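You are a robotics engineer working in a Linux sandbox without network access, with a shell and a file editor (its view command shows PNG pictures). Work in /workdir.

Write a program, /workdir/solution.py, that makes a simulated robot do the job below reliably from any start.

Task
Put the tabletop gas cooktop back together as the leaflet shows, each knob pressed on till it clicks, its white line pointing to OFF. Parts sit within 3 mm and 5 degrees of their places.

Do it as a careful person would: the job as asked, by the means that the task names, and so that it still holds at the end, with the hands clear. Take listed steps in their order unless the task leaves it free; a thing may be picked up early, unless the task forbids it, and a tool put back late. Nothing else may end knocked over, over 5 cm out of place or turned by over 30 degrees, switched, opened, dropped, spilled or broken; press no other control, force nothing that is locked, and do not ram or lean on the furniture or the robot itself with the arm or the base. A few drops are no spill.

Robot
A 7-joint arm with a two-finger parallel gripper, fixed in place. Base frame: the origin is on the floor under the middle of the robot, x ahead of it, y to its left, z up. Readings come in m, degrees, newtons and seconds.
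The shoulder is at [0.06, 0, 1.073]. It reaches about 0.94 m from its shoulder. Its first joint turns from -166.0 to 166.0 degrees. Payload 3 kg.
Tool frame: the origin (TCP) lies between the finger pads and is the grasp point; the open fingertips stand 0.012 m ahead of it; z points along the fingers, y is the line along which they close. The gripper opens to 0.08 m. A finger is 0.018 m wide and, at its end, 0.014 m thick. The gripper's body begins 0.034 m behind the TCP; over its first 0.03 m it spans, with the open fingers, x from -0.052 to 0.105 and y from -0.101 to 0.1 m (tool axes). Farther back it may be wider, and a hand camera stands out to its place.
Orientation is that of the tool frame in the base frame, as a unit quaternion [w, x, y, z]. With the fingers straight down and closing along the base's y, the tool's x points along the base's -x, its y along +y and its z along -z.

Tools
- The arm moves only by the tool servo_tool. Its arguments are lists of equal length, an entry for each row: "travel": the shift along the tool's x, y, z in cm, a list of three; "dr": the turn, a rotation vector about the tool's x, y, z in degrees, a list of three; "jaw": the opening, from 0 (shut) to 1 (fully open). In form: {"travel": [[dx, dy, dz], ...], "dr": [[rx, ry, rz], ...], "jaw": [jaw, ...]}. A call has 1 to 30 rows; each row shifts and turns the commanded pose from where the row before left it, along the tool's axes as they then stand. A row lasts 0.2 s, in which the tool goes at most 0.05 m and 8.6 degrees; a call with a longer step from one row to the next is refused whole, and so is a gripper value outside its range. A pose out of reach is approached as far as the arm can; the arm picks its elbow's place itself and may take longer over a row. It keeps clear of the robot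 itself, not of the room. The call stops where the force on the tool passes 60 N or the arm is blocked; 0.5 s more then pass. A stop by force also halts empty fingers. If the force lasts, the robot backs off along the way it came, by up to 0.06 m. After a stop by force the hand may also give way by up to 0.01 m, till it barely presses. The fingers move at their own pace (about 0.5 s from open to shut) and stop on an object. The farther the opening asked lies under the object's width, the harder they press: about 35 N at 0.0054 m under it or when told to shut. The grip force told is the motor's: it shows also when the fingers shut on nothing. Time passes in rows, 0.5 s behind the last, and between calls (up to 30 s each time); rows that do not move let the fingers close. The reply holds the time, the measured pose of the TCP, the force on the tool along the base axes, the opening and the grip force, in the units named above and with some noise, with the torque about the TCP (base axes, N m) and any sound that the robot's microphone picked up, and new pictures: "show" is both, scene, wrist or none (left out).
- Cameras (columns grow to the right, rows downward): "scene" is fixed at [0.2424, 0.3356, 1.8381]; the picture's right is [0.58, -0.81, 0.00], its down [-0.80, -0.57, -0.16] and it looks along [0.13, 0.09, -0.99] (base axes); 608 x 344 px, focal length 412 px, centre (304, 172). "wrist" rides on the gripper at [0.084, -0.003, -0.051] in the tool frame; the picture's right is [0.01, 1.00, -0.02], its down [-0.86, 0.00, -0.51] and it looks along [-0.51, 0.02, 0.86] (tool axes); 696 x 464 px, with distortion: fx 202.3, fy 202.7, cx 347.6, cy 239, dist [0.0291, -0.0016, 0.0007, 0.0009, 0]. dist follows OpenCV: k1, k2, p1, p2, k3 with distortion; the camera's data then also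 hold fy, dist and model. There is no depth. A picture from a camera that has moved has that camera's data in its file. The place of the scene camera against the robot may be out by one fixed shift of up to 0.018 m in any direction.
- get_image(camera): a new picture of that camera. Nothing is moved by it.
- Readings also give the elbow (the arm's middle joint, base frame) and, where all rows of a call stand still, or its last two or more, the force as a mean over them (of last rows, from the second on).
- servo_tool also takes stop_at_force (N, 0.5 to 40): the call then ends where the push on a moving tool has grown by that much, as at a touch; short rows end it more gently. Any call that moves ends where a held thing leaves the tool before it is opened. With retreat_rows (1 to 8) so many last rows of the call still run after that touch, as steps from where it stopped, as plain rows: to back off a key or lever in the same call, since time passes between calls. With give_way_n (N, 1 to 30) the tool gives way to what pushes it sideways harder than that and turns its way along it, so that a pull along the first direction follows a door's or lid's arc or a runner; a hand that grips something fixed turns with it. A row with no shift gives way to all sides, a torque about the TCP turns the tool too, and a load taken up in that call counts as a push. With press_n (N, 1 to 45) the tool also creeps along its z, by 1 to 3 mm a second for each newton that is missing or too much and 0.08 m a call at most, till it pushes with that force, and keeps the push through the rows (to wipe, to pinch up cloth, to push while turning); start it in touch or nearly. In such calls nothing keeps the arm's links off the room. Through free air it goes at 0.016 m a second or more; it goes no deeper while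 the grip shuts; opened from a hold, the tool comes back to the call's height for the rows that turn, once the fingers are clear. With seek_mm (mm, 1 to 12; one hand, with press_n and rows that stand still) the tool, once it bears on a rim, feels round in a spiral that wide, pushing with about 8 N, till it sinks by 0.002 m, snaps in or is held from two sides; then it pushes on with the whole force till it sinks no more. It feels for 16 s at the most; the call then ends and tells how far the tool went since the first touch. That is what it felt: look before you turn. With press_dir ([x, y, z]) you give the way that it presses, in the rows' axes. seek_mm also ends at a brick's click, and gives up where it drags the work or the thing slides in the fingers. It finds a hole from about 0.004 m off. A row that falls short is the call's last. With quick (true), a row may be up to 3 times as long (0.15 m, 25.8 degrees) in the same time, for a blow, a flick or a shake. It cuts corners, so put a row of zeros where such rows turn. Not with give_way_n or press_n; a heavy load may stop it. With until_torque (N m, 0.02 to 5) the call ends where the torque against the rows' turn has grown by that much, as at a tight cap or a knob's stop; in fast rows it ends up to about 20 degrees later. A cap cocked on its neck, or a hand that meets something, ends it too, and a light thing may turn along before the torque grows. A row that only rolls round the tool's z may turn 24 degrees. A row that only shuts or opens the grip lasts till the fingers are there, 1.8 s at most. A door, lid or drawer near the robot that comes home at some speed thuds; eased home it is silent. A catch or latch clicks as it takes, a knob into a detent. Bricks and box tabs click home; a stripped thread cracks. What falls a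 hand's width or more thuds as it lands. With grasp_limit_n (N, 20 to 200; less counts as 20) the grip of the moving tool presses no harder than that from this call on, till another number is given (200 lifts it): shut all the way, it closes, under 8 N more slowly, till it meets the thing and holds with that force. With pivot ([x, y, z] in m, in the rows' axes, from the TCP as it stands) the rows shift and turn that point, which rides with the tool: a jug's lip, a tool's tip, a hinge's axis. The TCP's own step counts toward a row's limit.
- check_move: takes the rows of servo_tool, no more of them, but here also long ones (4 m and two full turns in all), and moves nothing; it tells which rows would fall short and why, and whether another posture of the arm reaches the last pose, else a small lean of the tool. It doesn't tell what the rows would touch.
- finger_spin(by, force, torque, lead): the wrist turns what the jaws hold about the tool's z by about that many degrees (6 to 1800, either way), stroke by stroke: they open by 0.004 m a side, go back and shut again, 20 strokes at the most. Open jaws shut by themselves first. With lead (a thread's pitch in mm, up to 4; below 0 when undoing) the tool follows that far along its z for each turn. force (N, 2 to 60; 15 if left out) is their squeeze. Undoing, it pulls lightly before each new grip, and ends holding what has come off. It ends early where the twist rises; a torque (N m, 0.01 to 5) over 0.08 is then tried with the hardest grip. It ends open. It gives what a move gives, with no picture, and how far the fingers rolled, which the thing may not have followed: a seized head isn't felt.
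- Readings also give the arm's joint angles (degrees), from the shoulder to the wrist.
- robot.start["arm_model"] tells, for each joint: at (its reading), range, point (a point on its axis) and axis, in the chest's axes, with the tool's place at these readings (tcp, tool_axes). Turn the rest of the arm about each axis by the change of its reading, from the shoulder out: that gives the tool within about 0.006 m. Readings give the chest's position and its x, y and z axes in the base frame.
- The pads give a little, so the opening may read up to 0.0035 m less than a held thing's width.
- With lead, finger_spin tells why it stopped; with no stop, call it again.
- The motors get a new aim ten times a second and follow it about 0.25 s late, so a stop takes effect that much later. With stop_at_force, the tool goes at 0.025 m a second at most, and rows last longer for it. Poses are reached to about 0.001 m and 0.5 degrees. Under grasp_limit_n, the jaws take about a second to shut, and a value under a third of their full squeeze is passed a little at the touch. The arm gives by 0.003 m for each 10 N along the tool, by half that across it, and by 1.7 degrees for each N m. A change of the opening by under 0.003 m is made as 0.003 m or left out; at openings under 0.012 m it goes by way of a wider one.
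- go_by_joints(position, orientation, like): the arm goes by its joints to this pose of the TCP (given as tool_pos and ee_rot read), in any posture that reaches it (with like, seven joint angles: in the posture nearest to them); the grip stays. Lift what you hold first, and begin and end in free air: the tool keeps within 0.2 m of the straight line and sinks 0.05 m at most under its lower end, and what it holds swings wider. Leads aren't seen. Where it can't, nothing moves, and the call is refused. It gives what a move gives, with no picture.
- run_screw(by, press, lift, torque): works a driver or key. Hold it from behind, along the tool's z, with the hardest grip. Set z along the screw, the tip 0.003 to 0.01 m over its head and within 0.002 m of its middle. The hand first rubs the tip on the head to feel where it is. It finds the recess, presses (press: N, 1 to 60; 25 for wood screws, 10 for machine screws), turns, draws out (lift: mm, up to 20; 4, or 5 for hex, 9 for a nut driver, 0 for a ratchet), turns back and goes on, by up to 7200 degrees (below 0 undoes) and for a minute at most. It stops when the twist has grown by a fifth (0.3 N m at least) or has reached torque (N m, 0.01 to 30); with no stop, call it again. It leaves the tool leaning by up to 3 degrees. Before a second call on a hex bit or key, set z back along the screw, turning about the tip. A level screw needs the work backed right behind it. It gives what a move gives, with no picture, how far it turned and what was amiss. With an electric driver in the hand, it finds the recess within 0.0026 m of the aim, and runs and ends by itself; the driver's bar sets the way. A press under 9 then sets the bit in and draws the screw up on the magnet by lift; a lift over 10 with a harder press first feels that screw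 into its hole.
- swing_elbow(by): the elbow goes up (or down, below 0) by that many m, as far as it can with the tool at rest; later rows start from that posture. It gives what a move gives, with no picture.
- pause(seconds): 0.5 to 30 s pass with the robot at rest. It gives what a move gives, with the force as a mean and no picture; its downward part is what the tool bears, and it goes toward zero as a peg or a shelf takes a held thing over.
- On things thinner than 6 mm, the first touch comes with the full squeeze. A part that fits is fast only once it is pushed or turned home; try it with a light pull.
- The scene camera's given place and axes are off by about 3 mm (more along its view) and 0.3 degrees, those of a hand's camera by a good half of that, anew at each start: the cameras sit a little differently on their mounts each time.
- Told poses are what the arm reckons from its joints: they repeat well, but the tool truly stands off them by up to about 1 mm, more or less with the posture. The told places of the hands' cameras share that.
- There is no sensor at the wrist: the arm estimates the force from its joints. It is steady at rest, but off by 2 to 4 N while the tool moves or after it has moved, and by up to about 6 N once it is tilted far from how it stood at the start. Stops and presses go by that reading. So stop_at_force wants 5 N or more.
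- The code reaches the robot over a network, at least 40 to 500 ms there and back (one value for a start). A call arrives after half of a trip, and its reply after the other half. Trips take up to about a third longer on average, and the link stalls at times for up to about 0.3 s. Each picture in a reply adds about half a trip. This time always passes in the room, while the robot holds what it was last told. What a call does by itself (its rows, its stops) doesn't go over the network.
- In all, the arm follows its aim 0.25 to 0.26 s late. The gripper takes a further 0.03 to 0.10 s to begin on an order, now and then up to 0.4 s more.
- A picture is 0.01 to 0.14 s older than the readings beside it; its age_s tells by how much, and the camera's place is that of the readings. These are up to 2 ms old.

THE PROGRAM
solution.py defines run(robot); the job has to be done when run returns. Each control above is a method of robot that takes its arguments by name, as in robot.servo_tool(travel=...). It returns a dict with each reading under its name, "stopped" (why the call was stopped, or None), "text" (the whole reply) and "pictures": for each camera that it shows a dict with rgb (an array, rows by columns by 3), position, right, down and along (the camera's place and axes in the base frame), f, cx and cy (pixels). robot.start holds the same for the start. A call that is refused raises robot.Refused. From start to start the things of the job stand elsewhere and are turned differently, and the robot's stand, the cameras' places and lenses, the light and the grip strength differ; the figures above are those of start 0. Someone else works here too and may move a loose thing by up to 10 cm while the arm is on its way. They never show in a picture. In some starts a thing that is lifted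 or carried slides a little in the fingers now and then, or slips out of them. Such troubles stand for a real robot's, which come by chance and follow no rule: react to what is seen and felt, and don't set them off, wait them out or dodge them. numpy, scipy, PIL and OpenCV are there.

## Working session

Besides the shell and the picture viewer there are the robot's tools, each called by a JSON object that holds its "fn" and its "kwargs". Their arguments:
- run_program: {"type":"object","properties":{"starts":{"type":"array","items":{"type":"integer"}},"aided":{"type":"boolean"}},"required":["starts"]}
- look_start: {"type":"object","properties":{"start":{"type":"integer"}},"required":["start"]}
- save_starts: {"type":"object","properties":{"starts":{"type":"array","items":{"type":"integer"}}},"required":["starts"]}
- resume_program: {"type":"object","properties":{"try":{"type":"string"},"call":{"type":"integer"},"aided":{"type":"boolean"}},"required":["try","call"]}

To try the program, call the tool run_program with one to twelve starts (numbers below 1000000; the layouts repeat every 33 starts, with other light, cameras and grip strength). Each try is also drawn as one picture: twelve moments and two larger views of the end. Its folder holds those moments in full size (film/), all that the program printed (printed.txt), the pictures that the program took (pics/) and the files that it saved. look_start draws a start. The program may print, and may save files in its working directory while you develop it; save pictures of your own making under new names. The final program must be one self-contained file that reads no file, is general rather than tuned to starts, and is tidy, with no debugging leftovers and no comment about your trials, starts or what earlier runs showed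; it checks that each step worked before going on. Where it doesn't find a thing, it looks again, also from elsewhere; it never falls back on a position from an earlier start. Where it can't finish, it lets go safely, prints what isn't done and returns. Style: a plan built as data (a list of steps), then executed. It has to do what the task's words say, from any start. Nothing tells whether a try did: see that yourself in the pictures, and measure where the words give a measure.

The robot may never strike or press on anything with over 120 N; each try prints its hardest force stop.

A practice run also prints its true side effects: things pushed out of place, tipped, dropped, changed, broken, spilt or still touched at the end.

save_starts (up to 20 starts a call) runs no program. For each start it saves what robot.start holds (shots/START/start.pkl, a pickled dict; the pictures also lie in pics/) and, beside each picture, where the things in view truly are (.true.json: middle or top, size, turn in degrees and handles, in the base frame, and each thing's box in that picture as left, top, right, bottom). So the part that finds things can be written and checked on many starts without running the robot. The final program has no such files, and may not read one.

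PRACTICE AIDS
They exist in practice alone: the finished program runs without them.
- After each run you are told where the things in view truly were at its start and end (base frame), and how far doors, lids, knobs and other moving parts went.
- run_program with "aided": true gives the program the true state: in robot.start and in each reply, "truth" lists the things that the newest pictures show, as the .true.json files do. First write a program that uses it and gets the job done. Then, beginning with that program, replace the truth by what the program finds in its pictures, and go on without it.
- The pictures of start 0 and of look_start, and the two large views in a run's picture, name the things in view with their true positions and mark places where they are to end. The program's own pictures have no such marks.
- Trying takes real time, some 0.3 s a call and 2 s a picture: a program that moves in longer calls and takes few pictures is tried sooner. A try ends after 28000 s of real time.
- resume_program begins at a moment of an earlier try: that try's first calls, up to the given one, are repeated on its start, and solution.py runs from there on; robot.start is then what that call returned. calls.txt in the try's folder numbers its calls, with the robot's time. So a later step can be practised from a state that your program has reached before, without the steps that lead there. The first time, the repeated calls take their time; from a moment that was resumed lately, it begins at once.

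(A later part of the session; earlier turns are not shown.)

{"fn": "run_program", "kwargs": {"starts": [8019,8021,8023,8025,8026,8028,8029,8031,8032,8034,8035,8037]}}

```text
start 8019: the program ran to its end; ended at 371 s after 265 calls; force stops 0; side effects: none; picture: runs/063_start8019/film.png
truly, at the start (base frame, m): large drip bowl middle [0.166, 0.649, 0.757], turned -48.0 degrees; large burner head middle [0.224, 0.5, 0.758], turned 140.0 degrees; large burner cap middle [0.391, 0.346, 0.755], turned -57.0 degrees; large pan support middle [0.29, 0.776, 0.774], turned -48.0 degrees; small drip bowl middle [0.576, 0.209, 0.757], turned 142.0 degrees; small burner head middle [0.466, 0.272, 0.758], turned -95.0 degrees; small burner cap middle [0.295, 0.436, 0.755], turned -74.0 degrees; small pan support middle [0.736, 0.323, 0.774], turned 61.0 degrees; cooktop knob middle [0.08, 0.716, 0.761], turned -54.0 degrees; cooktop knob middle [0.69, 0.147, 0.761], turned -48.0 degrees
truly, at the end (base frame, m): large drip bowl middle [0.427, 0.604, 0.807], turned -21.0 degrees; large burner head middle [0.427, 0.604, 0.815], turned -143.0 degrees; large burner cap middle [0.428, 0.603, 0.826], turned -27.0 degrees; large pan support middle [0.427, 0.604, 0.824], turned -48.0 degrees; small drip bowl middle [0.575, 0.442, 0.807], turned 141.0 degrees; small burner head middle [0.576, 0.441, 0.815], turned -96.0 degrees; small burner cap middle [0.576, 0.441, 0.826], turned 82.0 degrees; small pan support middle [0.576, 0.442, 0.824], turned 42.0 degrees; cooktop knob middle [0.381, 0.48, 0.813], turned -48.0 degrees; cooktop knob middle [0.442, 0.414, 0.813], turned -48.0 degrees; tabletop gas cooktop middle [0.479, 0.509, 0.781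], turned -48.0 degrees; cooktop board middle [0.445, 0.478, 0.744], turned -48.0 degrees

start 8021: the program ran to its end; ended at 460 s after 277 calls; force stops 0; side effects: none; picture: runs/063_start8021/film.png
truly, at the start (base frame, m): large drip bowl middle [0.104, 0.612, 0.755], turned -31.0 degrees; large burner head middle [0.431, 0.384, 0.756], turned 21.0 degrees; large burner cap middle [0.165, 0.488, 0.753], turned -133.0 degrees; large pan support middle [0.186, 0.769, 0.772], turned -31.0 degrees; small drip bowl middle [0.634, 0.272, 0.755], turned 128.0 degrees; small burner head middle [0.35, 0.42, 0.756], turned 54.0 degrees; small burner cap middle [0.519, 0.336, 0.753], turned -89.0 degrees; small pan support middle [0.774, 0.449, 0.772], turned -7.0 degrees; cooktop knob middle [0.005, 0.693, 0.759], turned 174.0 degrees; cooktop knob middle [0.769, 0.277, 0.759], turned -73.0 degrees; cooktop board middle [0.422, 0.53, 0.742], turned -31.0 degrees; tabletop gas cooktop middle [0.446, 0.57, 0.779], turned -31.0 degrees
truly, at the end (base frame, m): large drip bowl middle [0.369, 0.646, 0.805], turned -16.0 degrees; large burner head middle [0.369, 0.646, 0.813], turned 108.0 degrees; large burner cap middle [0.369, 0.646, 0.824], turned -146.0 degrees; large pan support middle [0.368, 0.646, 0.822], turned -31.0 degrees; small drip bowl middle [0.558, 0.534, 0.805], turned 98.0 degrees; small burner head middle [0.558, 0.534, 0.813], turned 47.0 degrees; small burner cap middle [0.558, 0.533, 0.824], turned -89.0 degrees; small pan support middle [0.559, 0.534, 0.822], turned -31.0 degrees; cooktop knob middle [0.36, 0.514, 0.811], turned -31.0 degrees; cooktop knob middle [0.438, 0.468, 0.811], turned -30.0 degrees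; tabletop gas cooktop middle [0.446, 0.57, 0.779], turned -31.0 degrees; cooktop board middle [0.422, 0.53, 0.742], turned -31.0 degrees

start 8023: the program ran to its end; ended at 382 s after 278 calls; force stops 0; side effects: none; picture: runs/063_start8023/film.png
truly, at the start (base frame, m): large drip bowl middle [0.494, 0.497, 0.766], turned -79.0 degrees; large burner head middle [0.502, 0.312, 0.767], turned 23.0 degrees; large burner cap middle [0.526, 0.134, 0.764], turned -153.0 degrees; large pan support middle [0.666, 0.54, 0.783], turned -79.0 degrees; small drip bowl middle [0.595, -0.129, 0.766], turned 58.0 degrees; small burner head middle [0.538, 0.007, 0.767], turned 150.0 degrees; small burner cap middle [0.505, 0.219, 0.764], turned 60.0 degrees; small pan support middle [0.809, -0.205, 0.783], turned -158.0 degrees; cooktop knob middle [0.516, 0.621, 0.77], turned -11.0 degrees; cooktop knob middle [0.65, -0.269, 0.766], turned 101.0 degrees; tabletop gas cooktop middle [0.689, 0.213, 0.79], turned -79.0 degrees; cooktop board middle [0.644, 0.204, 0.753], turned -79.0 degrees
truly, at the end (base frame, m): large drip bowl middle [0.695, 0.321, 0.816], turned -55.0 degrees; large burner head middle [0.696, 0.321, 0.824], turned 114.0 degrees; large burner cap middle [0.696, 0.321, 0.835], turned -133.0 degrees; large pan support middle [0.696, 0.321, 0.833], turned -79.0 degrees; small drip bowl middle [0.736, 0.105, 0.816], turned 39.0 degrees; small burner head middle [0.736, 0.105, 0.824], turned 154.0 degrees; small burner cap middle [0.736, 0.104, 0.835], turned 45.0 degrees; small pan support middle [0.736, 0.104, 0.833], turned -169.0 degrees; cooktop knob middle [0.59, 0.24, 0.822], turned -79.0 degrees; cooktop knob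 middle [0.607, 0.152, 0.822], turned -79.0 degrees; tabletop gas cooktop middle [0.689, 0.213, 0.79], turned -79.0 degrees; cooktop board middle [0.644, 0.204, 0.753], turned -79.0 degrees

start 8025: the program ran to its end; ended at 400 s after 305 calls; force stops 0; side effects: none; picture: runs/063_start8025/film.png
truly, at the start (base frame, m): large drip bowl middle [0.092, 0.695, 0.753], turned -35.0 degrees; large burner head middle [0.179, 0.575, 0.754], turned -66.0 degrees; large burner cap middle [0.36, 0.466, 0.752], turned -88.0 degrees; large pan support middle [0.186, 0.846, 0.77], turned -35.0 degrees; small drip bowl middle [0.668, 0.271, 0.753], turned 86.0 degrees; small burner head middle [0.305, 0.515, 0.754], turned 81.0 degrees; small burner cap middle [0.451, 0.37, 0.752], turned -25.0 degrees; small pan support middle [0.794, 0.485, 0.77], turned 47.0 degrees; cooktop knob middle [-0.025, 0.779, 0.755], turned -115.0 degrees; cooktop knob middle [0.637, 0.442, 0.757], turned 93.0 degrees; cooktop board middle [0.403, 0.59, 0.74], turned -35.0 degrees
truly, at the end (base frame, m): large drip bowl middle [0.359, 0.709, 0.803], turned -11.0 degrees; large burner head middle [0.359, 0.709, 0.811], turned 12.0 degrees; large burner cap middle [0.359, 0.709, 0.823], turned -54.0 degrees; large pan support middle [0.359, 0.71, 0.82], turned -35.0 degrees; small drip bowl middle [0.54, 0.583, 0.803], turned 111.0 degrees; small burner head middle [0.539, 0.583, 0.811], turned 62.0 degrees; small burner cap middle [0.538, 0.583, 0.823], turned -10.0 degrees; small pan support middle [0.539, 0.582, 0.82], turned 55.0 degrees; cooktop knob middle [0.414, 0.527, 0.81], turned -35.0 degrees; cooktop knob middle [0.34, 0.578, 0.81], turned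 -35.0 degrees; tabletop gas cooktop middle [0.43, 0.628, 0.777], turned -35.0 degrees; cooktop board middle [0.403, 0.59, 0.74], turned -35.0 degrees

start 8026: the program ran to its end; ended at 415 s after 280 calls; force stops 0; side effects: none; picture: runs/063_start8026/film.png
truly, at the start (base frame, m): large drip bowl middle [0.274, 0.483, 0.759], turned -53.0 degrees; large burner head middle [0.328, 0.332, 0.76], turned -21.0 degrees; large burner cap middle [0.477, 0.139, 0.758], turned 57.0 degrees; large pan support middle [0.459, 0.671, 0.776], turned -55.0 degrees; small drip bowl middle [0.629, -0.009, 0.759], turned 142.0 degrees; small burner head middle [0.417, 0.222, 0.76], turned 76.0 degrees; small burner cap middle [0.52, 0.072, 0.758], turned -80.0 degrees; small pan support middle [0.767, 0.06, 0.776], turned 158.0 degrees; cooktop knob middle [0.262, 0.612, 0.763], turned 138.0 degrees; cooktop knob middle [0.818, -0.037, 0.763], turned -65.0 degrees; cooktop board middle [0.536, 0.286, 0.746], turned -53.0 degrees; tabletop gas cooktop middle [0.573, 0.313, 0.783], turned -53.0 degrees
truly, at the end (base frame, m): large drip bowl middle [0.531, 0.413, 0.809], turned -30.0 degrees; large burner head middle [0.531, 0.413, 0.817], turned 52.0 degrees; large burner cap middle [0.531, 0.413, 0.829], turned 78.0 degrees; large pan support middle [0.531, 0.413, 0.826], turned -53.0 degrees; small drip bowl middle [0.662, 0.236, 0.809], turned 121.0 degrees; small burner head middle [0.663, 0.237, 0.817], turned 54.0 degrees; small burner cap middle [0.662, 0.237, 0.829], turned -67.0 degrees; small pan support middle [0.662, 0.237, 0.826], turned -143.0 degrees; cooktop knob middle [0.472, 0.294, 0.816], turned -53.0 degrees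; cooktop knob middle [0.526, 0.222, 0.816], turned -53.0 degrees; tabletop gas cooktop middle [0.573, 0.313, 0.783], turned -53.0 degrees; cooktop board middle [0.536, 0.286, 0.746], turned -53.0 degrees
small burner cap: the arm was stopped: stopped in row 3: the held thing left the tool; the commanded pose is now the measured one

start 8028: the program ran to its end; ended at 464 s after 272 calls; force stops 0; side effects: none; picture: runs/063_start8028/film.png
truly, at the start (base frame, m): large drip bowl middle [0.066, 0.577, 0.758], turned -40.0 degrees; large burner head middle [0.135, 0.446, 0.759], turned -113.0 degrees; large burner cap middle [0.321, 0.303, 0.757], turned 123.0 degrees; large pan support middle [0.171, 0.72, 0.775], turned -40.0 degrees; small drip bowl middle [0.603, 0.092, 0.758], turned 43.0 degrees; small burner head middle [0.411, 0.234, 0.759], turned 159.0 degrees; small burner cap middle [0.27, 0.349, 0.757], turned -153.0 degrees; small pan support middle [0.689, 0.355, 0.775], turned -77.0 degrees; cooktop knob middle [-0.008, 0.673, 0.762], turned 172.0 degrees; cooktop knob middle [0.621, 0.248, 0.762], turned 41.0 degrees
truly, at the end (base frame, m): large drip bowl middle [0.333, 0.57, 0.808], turned -18.0 degrees; large burner head middle [0.333, 0.57, 0.816], turned -35.0 degrees; large burner cap middle [0.333, 0.571, 0.828], turned 121.0 degrees; large pan support middle [0.333, 0.57, 0.825], turned -40.0 degrees; small drip bowl middle [0.502, 0.43, 0.808], turned 79.0 degrees; small burner head middle [0.502, 0.429, 0.816], turned 171.0 degrees; small burner cap middle [0.501, 0.429, 0.828], turned -163.0 degrees; small pan support middle [0.502, 0.429, 0.825], turned -130.0 degrees; cooktop knob middle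 [0.373, 0.383, 0.814], turned -40.0 degrees; cooktop knob middle [0.303, 0.441, 0.814], turned -40.0 degrees; tabletop gas cooktop middle [0.397, 0.483, 0.782], turned -40.0 degrees; cooktop board middle [0.367, 0.447, 0.745], turned -40.0 degrees

start 8029: the program ran to its end; ended at 458 s after 306 calls; force stops 0; side effects: none; picture: runs/063_start8029/film.png
truly, at the start (base frame, m): large drip bowl middle [0.371, 0.671, 0.763], turned -57.0 degrees; large burner head middle [0.527, 0.33, 0.764], turned -124.0 degrees; large burner cap middle [0.415, 0.516, 0.762], turned 3.0 degrees; large pan support middle [0.514, 0.776, 0.78], turned -57.0 degrees; small drip bowl middle [0.672, 0.158, 0.763], turned -55.0 degrees; small burner head middle [0.593, 0.28, 0.764], turned 4.0 degrees; small burner cap middle [0.466, 0.452, 0.762], turned -152.0 degrees; small pan support middle [0.911, 0.278, 0.78], turned -155.0 degrees; cooktop knob middle [0.285, 0.751, 0.767], turned 137.0 degrees; cooktop knob middle [0.755, 0.256, 0.767], turned 89.0 degrees
truly, at the end (base frame, m): large drip bowl middle [0.624, 0.586, 0.813], turned 6.0 degrees; large burner head middle [0.623, 0.584, 0.821], turned -109.0 degrees; large burner cap middle [0.623, 0.585, 0.833], turned 8.0 degrees; large pan support middle [0.624, 0.585, 0.83], turned -147.0 degrees; small drip bowl middle [0.743, 0.401, 0.813], turned -81.0 degrees; small burner head middle [0.742, 0.401, 0.821], turned 11.0 degrees; small burner cap middle [0.742, 0.4, 0.833], turned -165.0 degrees; small pan support middle [0.743, 0.4, 0.83], turned -147.0 degrees; cooktop knob middle [0.606, 0.395, 0.819], turned -57.0 degrees; cooktop knob middle [0.557, 0.47, 0.819], turned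 -57.0 degrees; tabletop gas cooktop middle [0.659, 0.483, 0.787], turned -57.0 degrees; cooktop board middle [0.62, 0.458, 0.75], turned -57.0 degrees
large drip bowl: it has been moved

start 8031: the program ran to its end; ended at 426 s after 293 calls; force stops 0; side effects: none; picture: runs/063_start8031/film.png
truly, at the start (base frame, m): large drip bowl middle [0.105, 0.606, 0.754], turned -32.0 degrees; large burner head middle [0.377, 0.379, 0.755], turned -117.0 degrees; large burner cap middle [0.203, 0.477, 0.753], turned 131.0 degrees; large pan support middle [0.191, 0.761, 0.771], turned -32.0 degrees; small drip bowl middle [0.661, 0.286, 0.754], turned -92.0 degrees; small burner head middle [0.279, 0.47, 0.755], turned -82.0 degrees; small burner cap middle [0.452, 0.346, 0.753], turned 83.0 degrees; small pan support middle [0.742, 0.461, 0.771], turned -149.0 degrees; cooktop knob middle [0.124, 0.851, 0.758], turned -137.0 degrees; cooktop knob middle [0.738, 0.242, 0.758], turned 162.0 degrees; tabletop gas cooktop middle [0.445, 0.554, 0.778], turned -32.0 degrees; cooktop board middle [0.42, 0.515, 0.741], turned -32.0 degrees
truly, at the end (base frame, m): large drip bowl middle [0.37, 0.632, 0.804], turned -50.0 degrees; large burner head middle [0.37, 0.633, 0.812], turned -14.0 degrees; large burner cap middle [0.37, 0.633, 0.824], turned 143.0 degrees; large pan support middle [0.37, 0.633, 0.821], turned -32.0 degrees; small drip bowl middle [0.556, 0.514, 0.804], turned -139.0 degrees; small burner head middle [0.556, 0.514, 0.812], turned -77.0 degrees; small burner cap middle [0.555, 0.514, 0.824], turned 68.0 degrees; small pan support middle [0.556, 0.514, 0.821], turned 147.0 degrees; cooktop knob middle [0.357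, 0.501, 0.81], turned -32.0 degrees; cooktop knob middle [0.433, 0.452, 0.81], turned -33.0 degrees; tabletop gas cooktop middle [0.445, 0.554, 0.778], turned -32.0 degrees; cooktop board middle [0.42, 0.515, 0.741], turned -32.0 degrees

start 8032: the program ran to its end; ended at 389 s after 275 calls; force stops 0; side effects: none; picture: runs/063_start8032/film.png
truly, at the start (base frame, m): large drip bowl middle [0.267, 0.62, 0.765], turned -52.0 degrees; large burner head middle [0.324, 0.498, 0.766], turned -147.0 degrees; large burner cap middle [0.459, 0.284, 0.764], turned 96.0 degrees; large pan support middle [0.402, 0.736, 0.782], turned -52.0 degrees; small drip bowl middle [0.633, 0.098, 0.765], turned -165.0 degrees; small burner head middle [0.544, 0.198, 0.766], turned -40.0 degrees; small burner cap middle [0.405, 0.375, 0.764], turned 131.0 degrees; small pan support middle [0.823, 0.196, 0.782], turned 145.0 degrees; cooktop knob middle [0.266, 0.765, 0.769], turned 171.0 degrees; cooktop knob middle [0.7, 0.019, 0.769], turned 126.0 degrees
truly, at the end (base frame, m): large drip bowl middle [0.526, 0.553, 0.815], turned -29.0 degrees; large burner head middle [0.525, 0.553, 0.823], turned -57.0 degrees; large burner cap middle [0.526, 0.553, 0.835], turned 61.0 degrees; large pan support middle [0.525, 0.553, 0.832], turned -53.0 degrees; small drip bowl middle [0.66, 0.379, 0.815], turned -98.0 degrees; small burner head middle [0.66, 0.379, 0.823], turned -31.0 degrees; small burner cap middle [0.66, 0.379, 0.835], turned 126.0 degrees; small pan support middle [0.659, 0.378, 0.832], turned 128.0 degrees; cooktop knob middle [0.469, 0.434, 0.821], turned -52.0 degrees; cooktop knob middle [0.524, 0.363, 0.821], turned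 -53.0 degrees; tabletop gas cooktop middle [0.569, 0.454, 0.789], turned -52.0 degrees; cooktop board middle [0.533, 0.426, 0.752], turned -52.0 degrees

start 8034: the program ran to its end; ended at 459 s after 320 calls; force stops 0; side effects: none; picture: runs/063_start8034/film.png
truly, at the start (base frame, m): large drip bowl middle [0.185, 0.609, 0.759], turned -46.0 degrees; large burner head middle [0.261, 0.475, 0.76], turned 99.0 degrees; large burner cap middle [0.417, 0.308, 0.758], turned -51.0 degrees; large pan support middle [0.306, 0.739, 0.776], turned -46.0 degrees; small drip bowl middle [0.735, 0.035, 0.756], turned -29.0 degrees; small burner head middle [0.496, 0.25, 0.76], turned 163.0 degrees; small burner cap middle [0.355, 0.359, 0.758], turned -90.0 degrees; small pan support middle [0.866, 0.276, 0.775], turned 113.0 degrees; cooktop knob middle [0.088, 0.677, 0.763], turned 17.0 degrees; cooktop knob middle [0.73, 0.364, 0.763], turned -170.0 degrees
truly, at the end (base frame, m): large drip bowl middle [0.448, 0.571, 0.809], turned -34.0 degrees; large burner head middle [0.448, 0.571, 0.817], turned 176.0 degrees; large burner cap middle [0.448, 0.572, 0.829], turned 36.0 degrees; large pan support middle [0.449, 0.571, 0.826], turned -46.0 degrees; small drip bowl middle [0.601, 0.412, 0.809], turned -44.0 degrees; small burner head middle [0.6, 0.412, 0.817], turned 163.0 degrees; small burner cap middle [0.601, 0.412, 0.829], turned -122.0 degrees; small pan support middle [0.601, 0.411, 0.826], turned 134.0 degrees; cooktop knob middle [0.467, 0.381, 0.815], turned -46.0 degrees; cooktop knob middle [0.405, 0.446, 0.815], turned -46.0 degrees; tabletop gas cooktop middle [0.502, 0.477, 0.783], turned -46.0 degrees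; cooktop board middle [0.469, 0.445, 0.746], turned -46.0 degrees
small pan support: the arm was stopped: stopped in row 6: the held thing left the tool; the commanded pose is now the measured one
left knob: it has been moved

start 8035: the program ran to its end; ended at 378 s after 267 calls; force stops 0; side effects: none; picture: runs/063_start8035/film.png
truly, at the start (base frame, m): large drip bowl middle [0.092, 0.651, 0.749], turned -43.0 degrees; large burner head middle [0.326, 0.385, 0.75], turned -27.0 degrees; large burner cap middle [0.153, 0.485, 0.748], turned -74.0 degrees; large pan support middle [0.205, 0.787, 0.766], turned -43.0 degrees; small drip bowl middle [0.616, 0.121, 0.749], turned 48.0 degrees; small burner head middle [0.404, 0.315, 0.75], turned 180.0 degrees; small burner cap middle [0.232, 0.455, 0.748], turned 166.0 degrees; small pan support middle [0.735, 0.363, 0.766], turned -50.0 degrees; cooktop knob middle [0.01, 0.731, 0.753], turned 179.0 degrees; cooktop knob middle [0.664, 0.269, 0.753], turned 26.0 degrees
truly, at the end (base frame, m): large drip bowl middle [0.358, 0.627, 0.799], turned -10.0 degrees; large burner head middle [0.358, 0.628, 0.807], turned 65.0 degrees; large burner cap middle [0.358, 0.629, 0.819], turned -59.0 degrees; large pan support middle [0.358, 0.628, 0.816], turned -43.0 degrees; small drip bowl middle [0.518, 0.477, 0.799], turned 80.0 degrees; small burner head middle [0.519, 0.477, 0.807], turned -179.0 degrees; small burner cap middle [0.518, 0.477, 0.819], turned 151.0 degrees; small pan support middle [0.519, 0.477, 0.816], turned -43.0 degrees; cooktop knob middle [0.321, 0.5, 0.806], turned -43.0 degrees; cooktop knob middle [0.387, 0.439, 0.806], turned -43.0 degrees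; tabletop gas cooktop middle [0.417, 0.537, 0.773], turned -43.0 degrees; cooktop board middle [0.385, 0.503, 0.736], turned -43.0 degrees

start 8037: the program ran to its end; ended at 442 s after 278 calls; force stops 0; side effects: none; picture: runs/063_start8037/film.png
truly, at the start (base frame, m): large drip bowl middle [0.191, 0.578, 0.755], turned -38.0 degrees; large burner head middle [0.267, 0.435, 0.756], turned 15.0 degrees; large burner cap middle [0.446, 0.329, 0.754], turned -72.0 degrees; large pan support middle [0.291, 0.725, 0.772], turned -38.0 degrees; small drip bowl middle [0.675, 0.218, 0.755], turned -42.0 degrees; small burner head middle [0.573, 0.229, 0.756], turned -144.0 degrees; small burner cap middle [0.362, 0.399, 0.754], turned 145.0 degrees; small pan support middle [0.834, 0.379, 0.772], turned 37.0 degrees; cooktop knob middle [0.182, 0.763, 0.759], turned 66.0 degrees; cooktop knob middle [0.798, 0.166, 0.759], turned 127.0 degrees; tabletop gas cooktop middle [0.525, 0.495, 0.779], turned -38.0 degrees; cooktop board middle [0.497, 0.459, 0.742], turned -38.0 degrees
truly, at the end (base frame, m): large drip bowl middle [0.459, 0.58, 0.805], turned -14.0 degrees; large burner head middle [0.459, 0.58, 0.813], turned 100.0 degrees; large burner cap middle [0.458, 0.581, 0.825], turned -61.0 degrees; large pan support middle [0.458, 0.58, 0.822], turned -37.0 degrees; small drip bowl middle [0.632, 0.446, 0.805], turned -47.0 degrees; small burner head middle [0.632, 0.446, 0.813], turned -135.0 degrees; small burner cap middle [0.632, 0.446, 0.825], turned 108.0 degrees; small pan support middle [0.632, 0.446, 0.822], turned -38.0 degrees; cooktop knob middle [0.434, 0.45, 0.811], turned -38.0 degrees; cooktop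 knob middle [0.505, 0.395, 0.811], turned -38.0 degrees; tabletop gas cooktop middle [0.525, 0.496, 0.779], turned -38.0 degrees; cooktop board middle [0.497, 0.459, 0.742], turned -38.0 degrees
```

```bash
cd /workdir; cat dev/chk.py; python dev/chk.py <<EOF
8019 427 604 427 604 428 603 427 604 575 442 576 441 576 441 576 442 381 480 442 414 479 509 -48
8021 369 646 369 646 369 646 368 646 558 534 558 534 558 533 559 534 360 514 438 468 446 570 -31
8023 695 321 696 321 696 321 696 321 736 105 736 105 736 104 736 104 590 240 607 152 689 213 -79
8025 359 709 359 709 359 709 359 710 540 583 539 583 538 583 539 582 414 527 340 578 430 628 -35
8026 531 413 531 413 531 413 531 413 662 236 663 237 662 237 662 237 472 294 526 222 573 313 -53
8028 333 570 333 570 333 571 333 570 502 430 502 429 501 429 502 429 373 383 303 441 397 483 -40
8029 624 586 623 584 623 585 624 585 743 401 742 401 742 400 743 400 606 395 557 470 659 483 -57
8031 370 632 370 633 370 633 370 633 556 514 556 514 555 514 556 514 357 501 433 452 445 554 -32
8032 526 553 525 553 526 553 525 553 660 379 660 379 660 379 659 378 469 434 524 363 569 454 -52
8034 448 571 448 571 448 572 449 571 601 412 600 412 601 412 601 411 467 381 405 446 502 477 -46
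8035 358 627 358 628 358 629 358 628 518 477 519 477 518 477 519 477 321 500 387 439 417 537 -43
8037 459 580 459 580 458 581 458 580 632 446 632 446 632 446 632 446 434 450 505 395 525 496 -38
EOF
python - <<'EOF'
import glob,cv2,numpy as np
T=[]
for d in sorted(glob.glob('/workdir/runs/063*')):
    f=sorted(glob.glob(d+'/pics/*_wrist.png'))[-3]
    im=cv2.imread(f)[::-1,::-1]; im=cv2.resize(im[130:330,170:450],(420,300),interpolation=cv2.INTER_CUBIC)
    cv2.putText(im,d[-4:],(5,20),0,0.7,(0,0,255),2); T.append(im)
cv2.imwrite('/tmp/ends.png',np.vstack([np.hstack(T[i:i+4]) for i in (0,4,8)]))
EOF
cmp solution.py dev/final_v11.py && echo final-in-place
```

```text
"""offsets (mm) of the true end places from the seats; line: start, xy of LB LH LC LS SB SH SC SS K K cooktop, yaw"""
import sys,numpy as np
seats=np.array([(-105,30)]*4+[(115,30)]*4+[(-45,-88),(45,-88)],float)-(0,3.4)
for l in sys.stdin:
    v=np.array(l.split(),float); p=v[1:21].reshape(10,2)-v[21:23]; best=None
    for y in np.radians(v[23]+np.linspace(-.5,.5,21)):
        q=p@np.array([[np.cos(y),-np.sin(y)],[np.sin(y),np.cos(y)]])
        if q[8,0]>q[9,0]: q[[8,9]]=q[[9,8]]
        d=np.linalg.norm(q-seats,axis=1)
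        if best is None or d@d<best@best: best=d
    print(int(v[0]),best.round(1),'max %.1f'%best.max())
8019 [0.9 0.9 1.4 0.9 1.3 1.1 1.1 0.3 0.5 0.1] max 1.4
8021 [0.5 0.5 0.5 1.3 0.6 0.6 1.4 0.6 0.8 0.4] max 1.4
8023 [0.9 0.1 0.1 0.1 0.3 0.3 0.8 0.8 1.  0.4] max 1.0
8025 [1.2 1.2 1.2 0.4 0.9 0.7 1.5 1.7 1.3 0.4] max 1.7
8026 [0.6 0.6 0.6 0.6 1.3 0.3 1.1 1.1 0.9 0.7] max 1.3
8028 [0.8 0.8 0.5 0.8 0.4 0.8 1.5 0.8 1.1 1. ] max 1.5
8029 [0.5 2.1 1.5 0.7 0.7 1.7 1.9 1.1 1.5 0.9] max 2.1
8031 [1.1 0.8 0.8 0.8 0.7 0.7 1.4 0.7 0.9 1.1] max 1.4
8032 [0.4 1.1 0.4 1.1 0.3 0.3 0.3 1.7 0.2 0.4] max 1.7
8034 [0.7 0.7 1.  0.4 0.4 0.7 0.4 1.3 0.4 0.3] max 1.3
8035 [1.4 0.7 1.  0.7 1.2 0.7 1.2 0.7 1.3 0.6] max 1.4
8037 [1.5 1.5 0.3 1.3 0.8 0.8 0.8 0.8 1.3 1.2] max 1.5
final-in-place
```

View /tmp/ends.png

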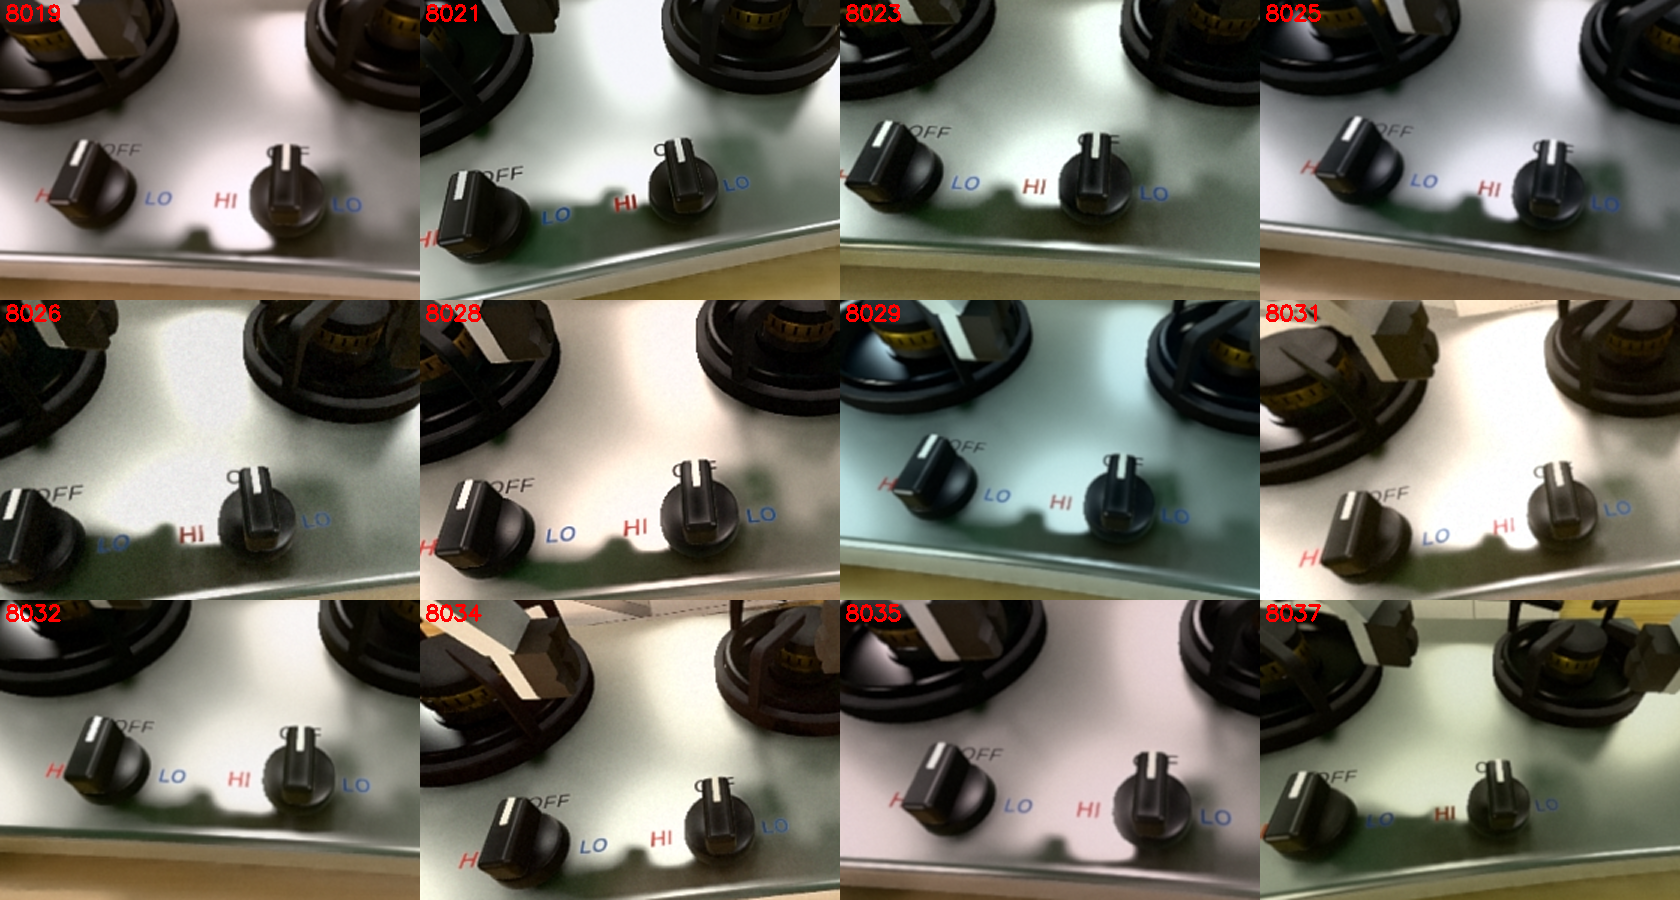

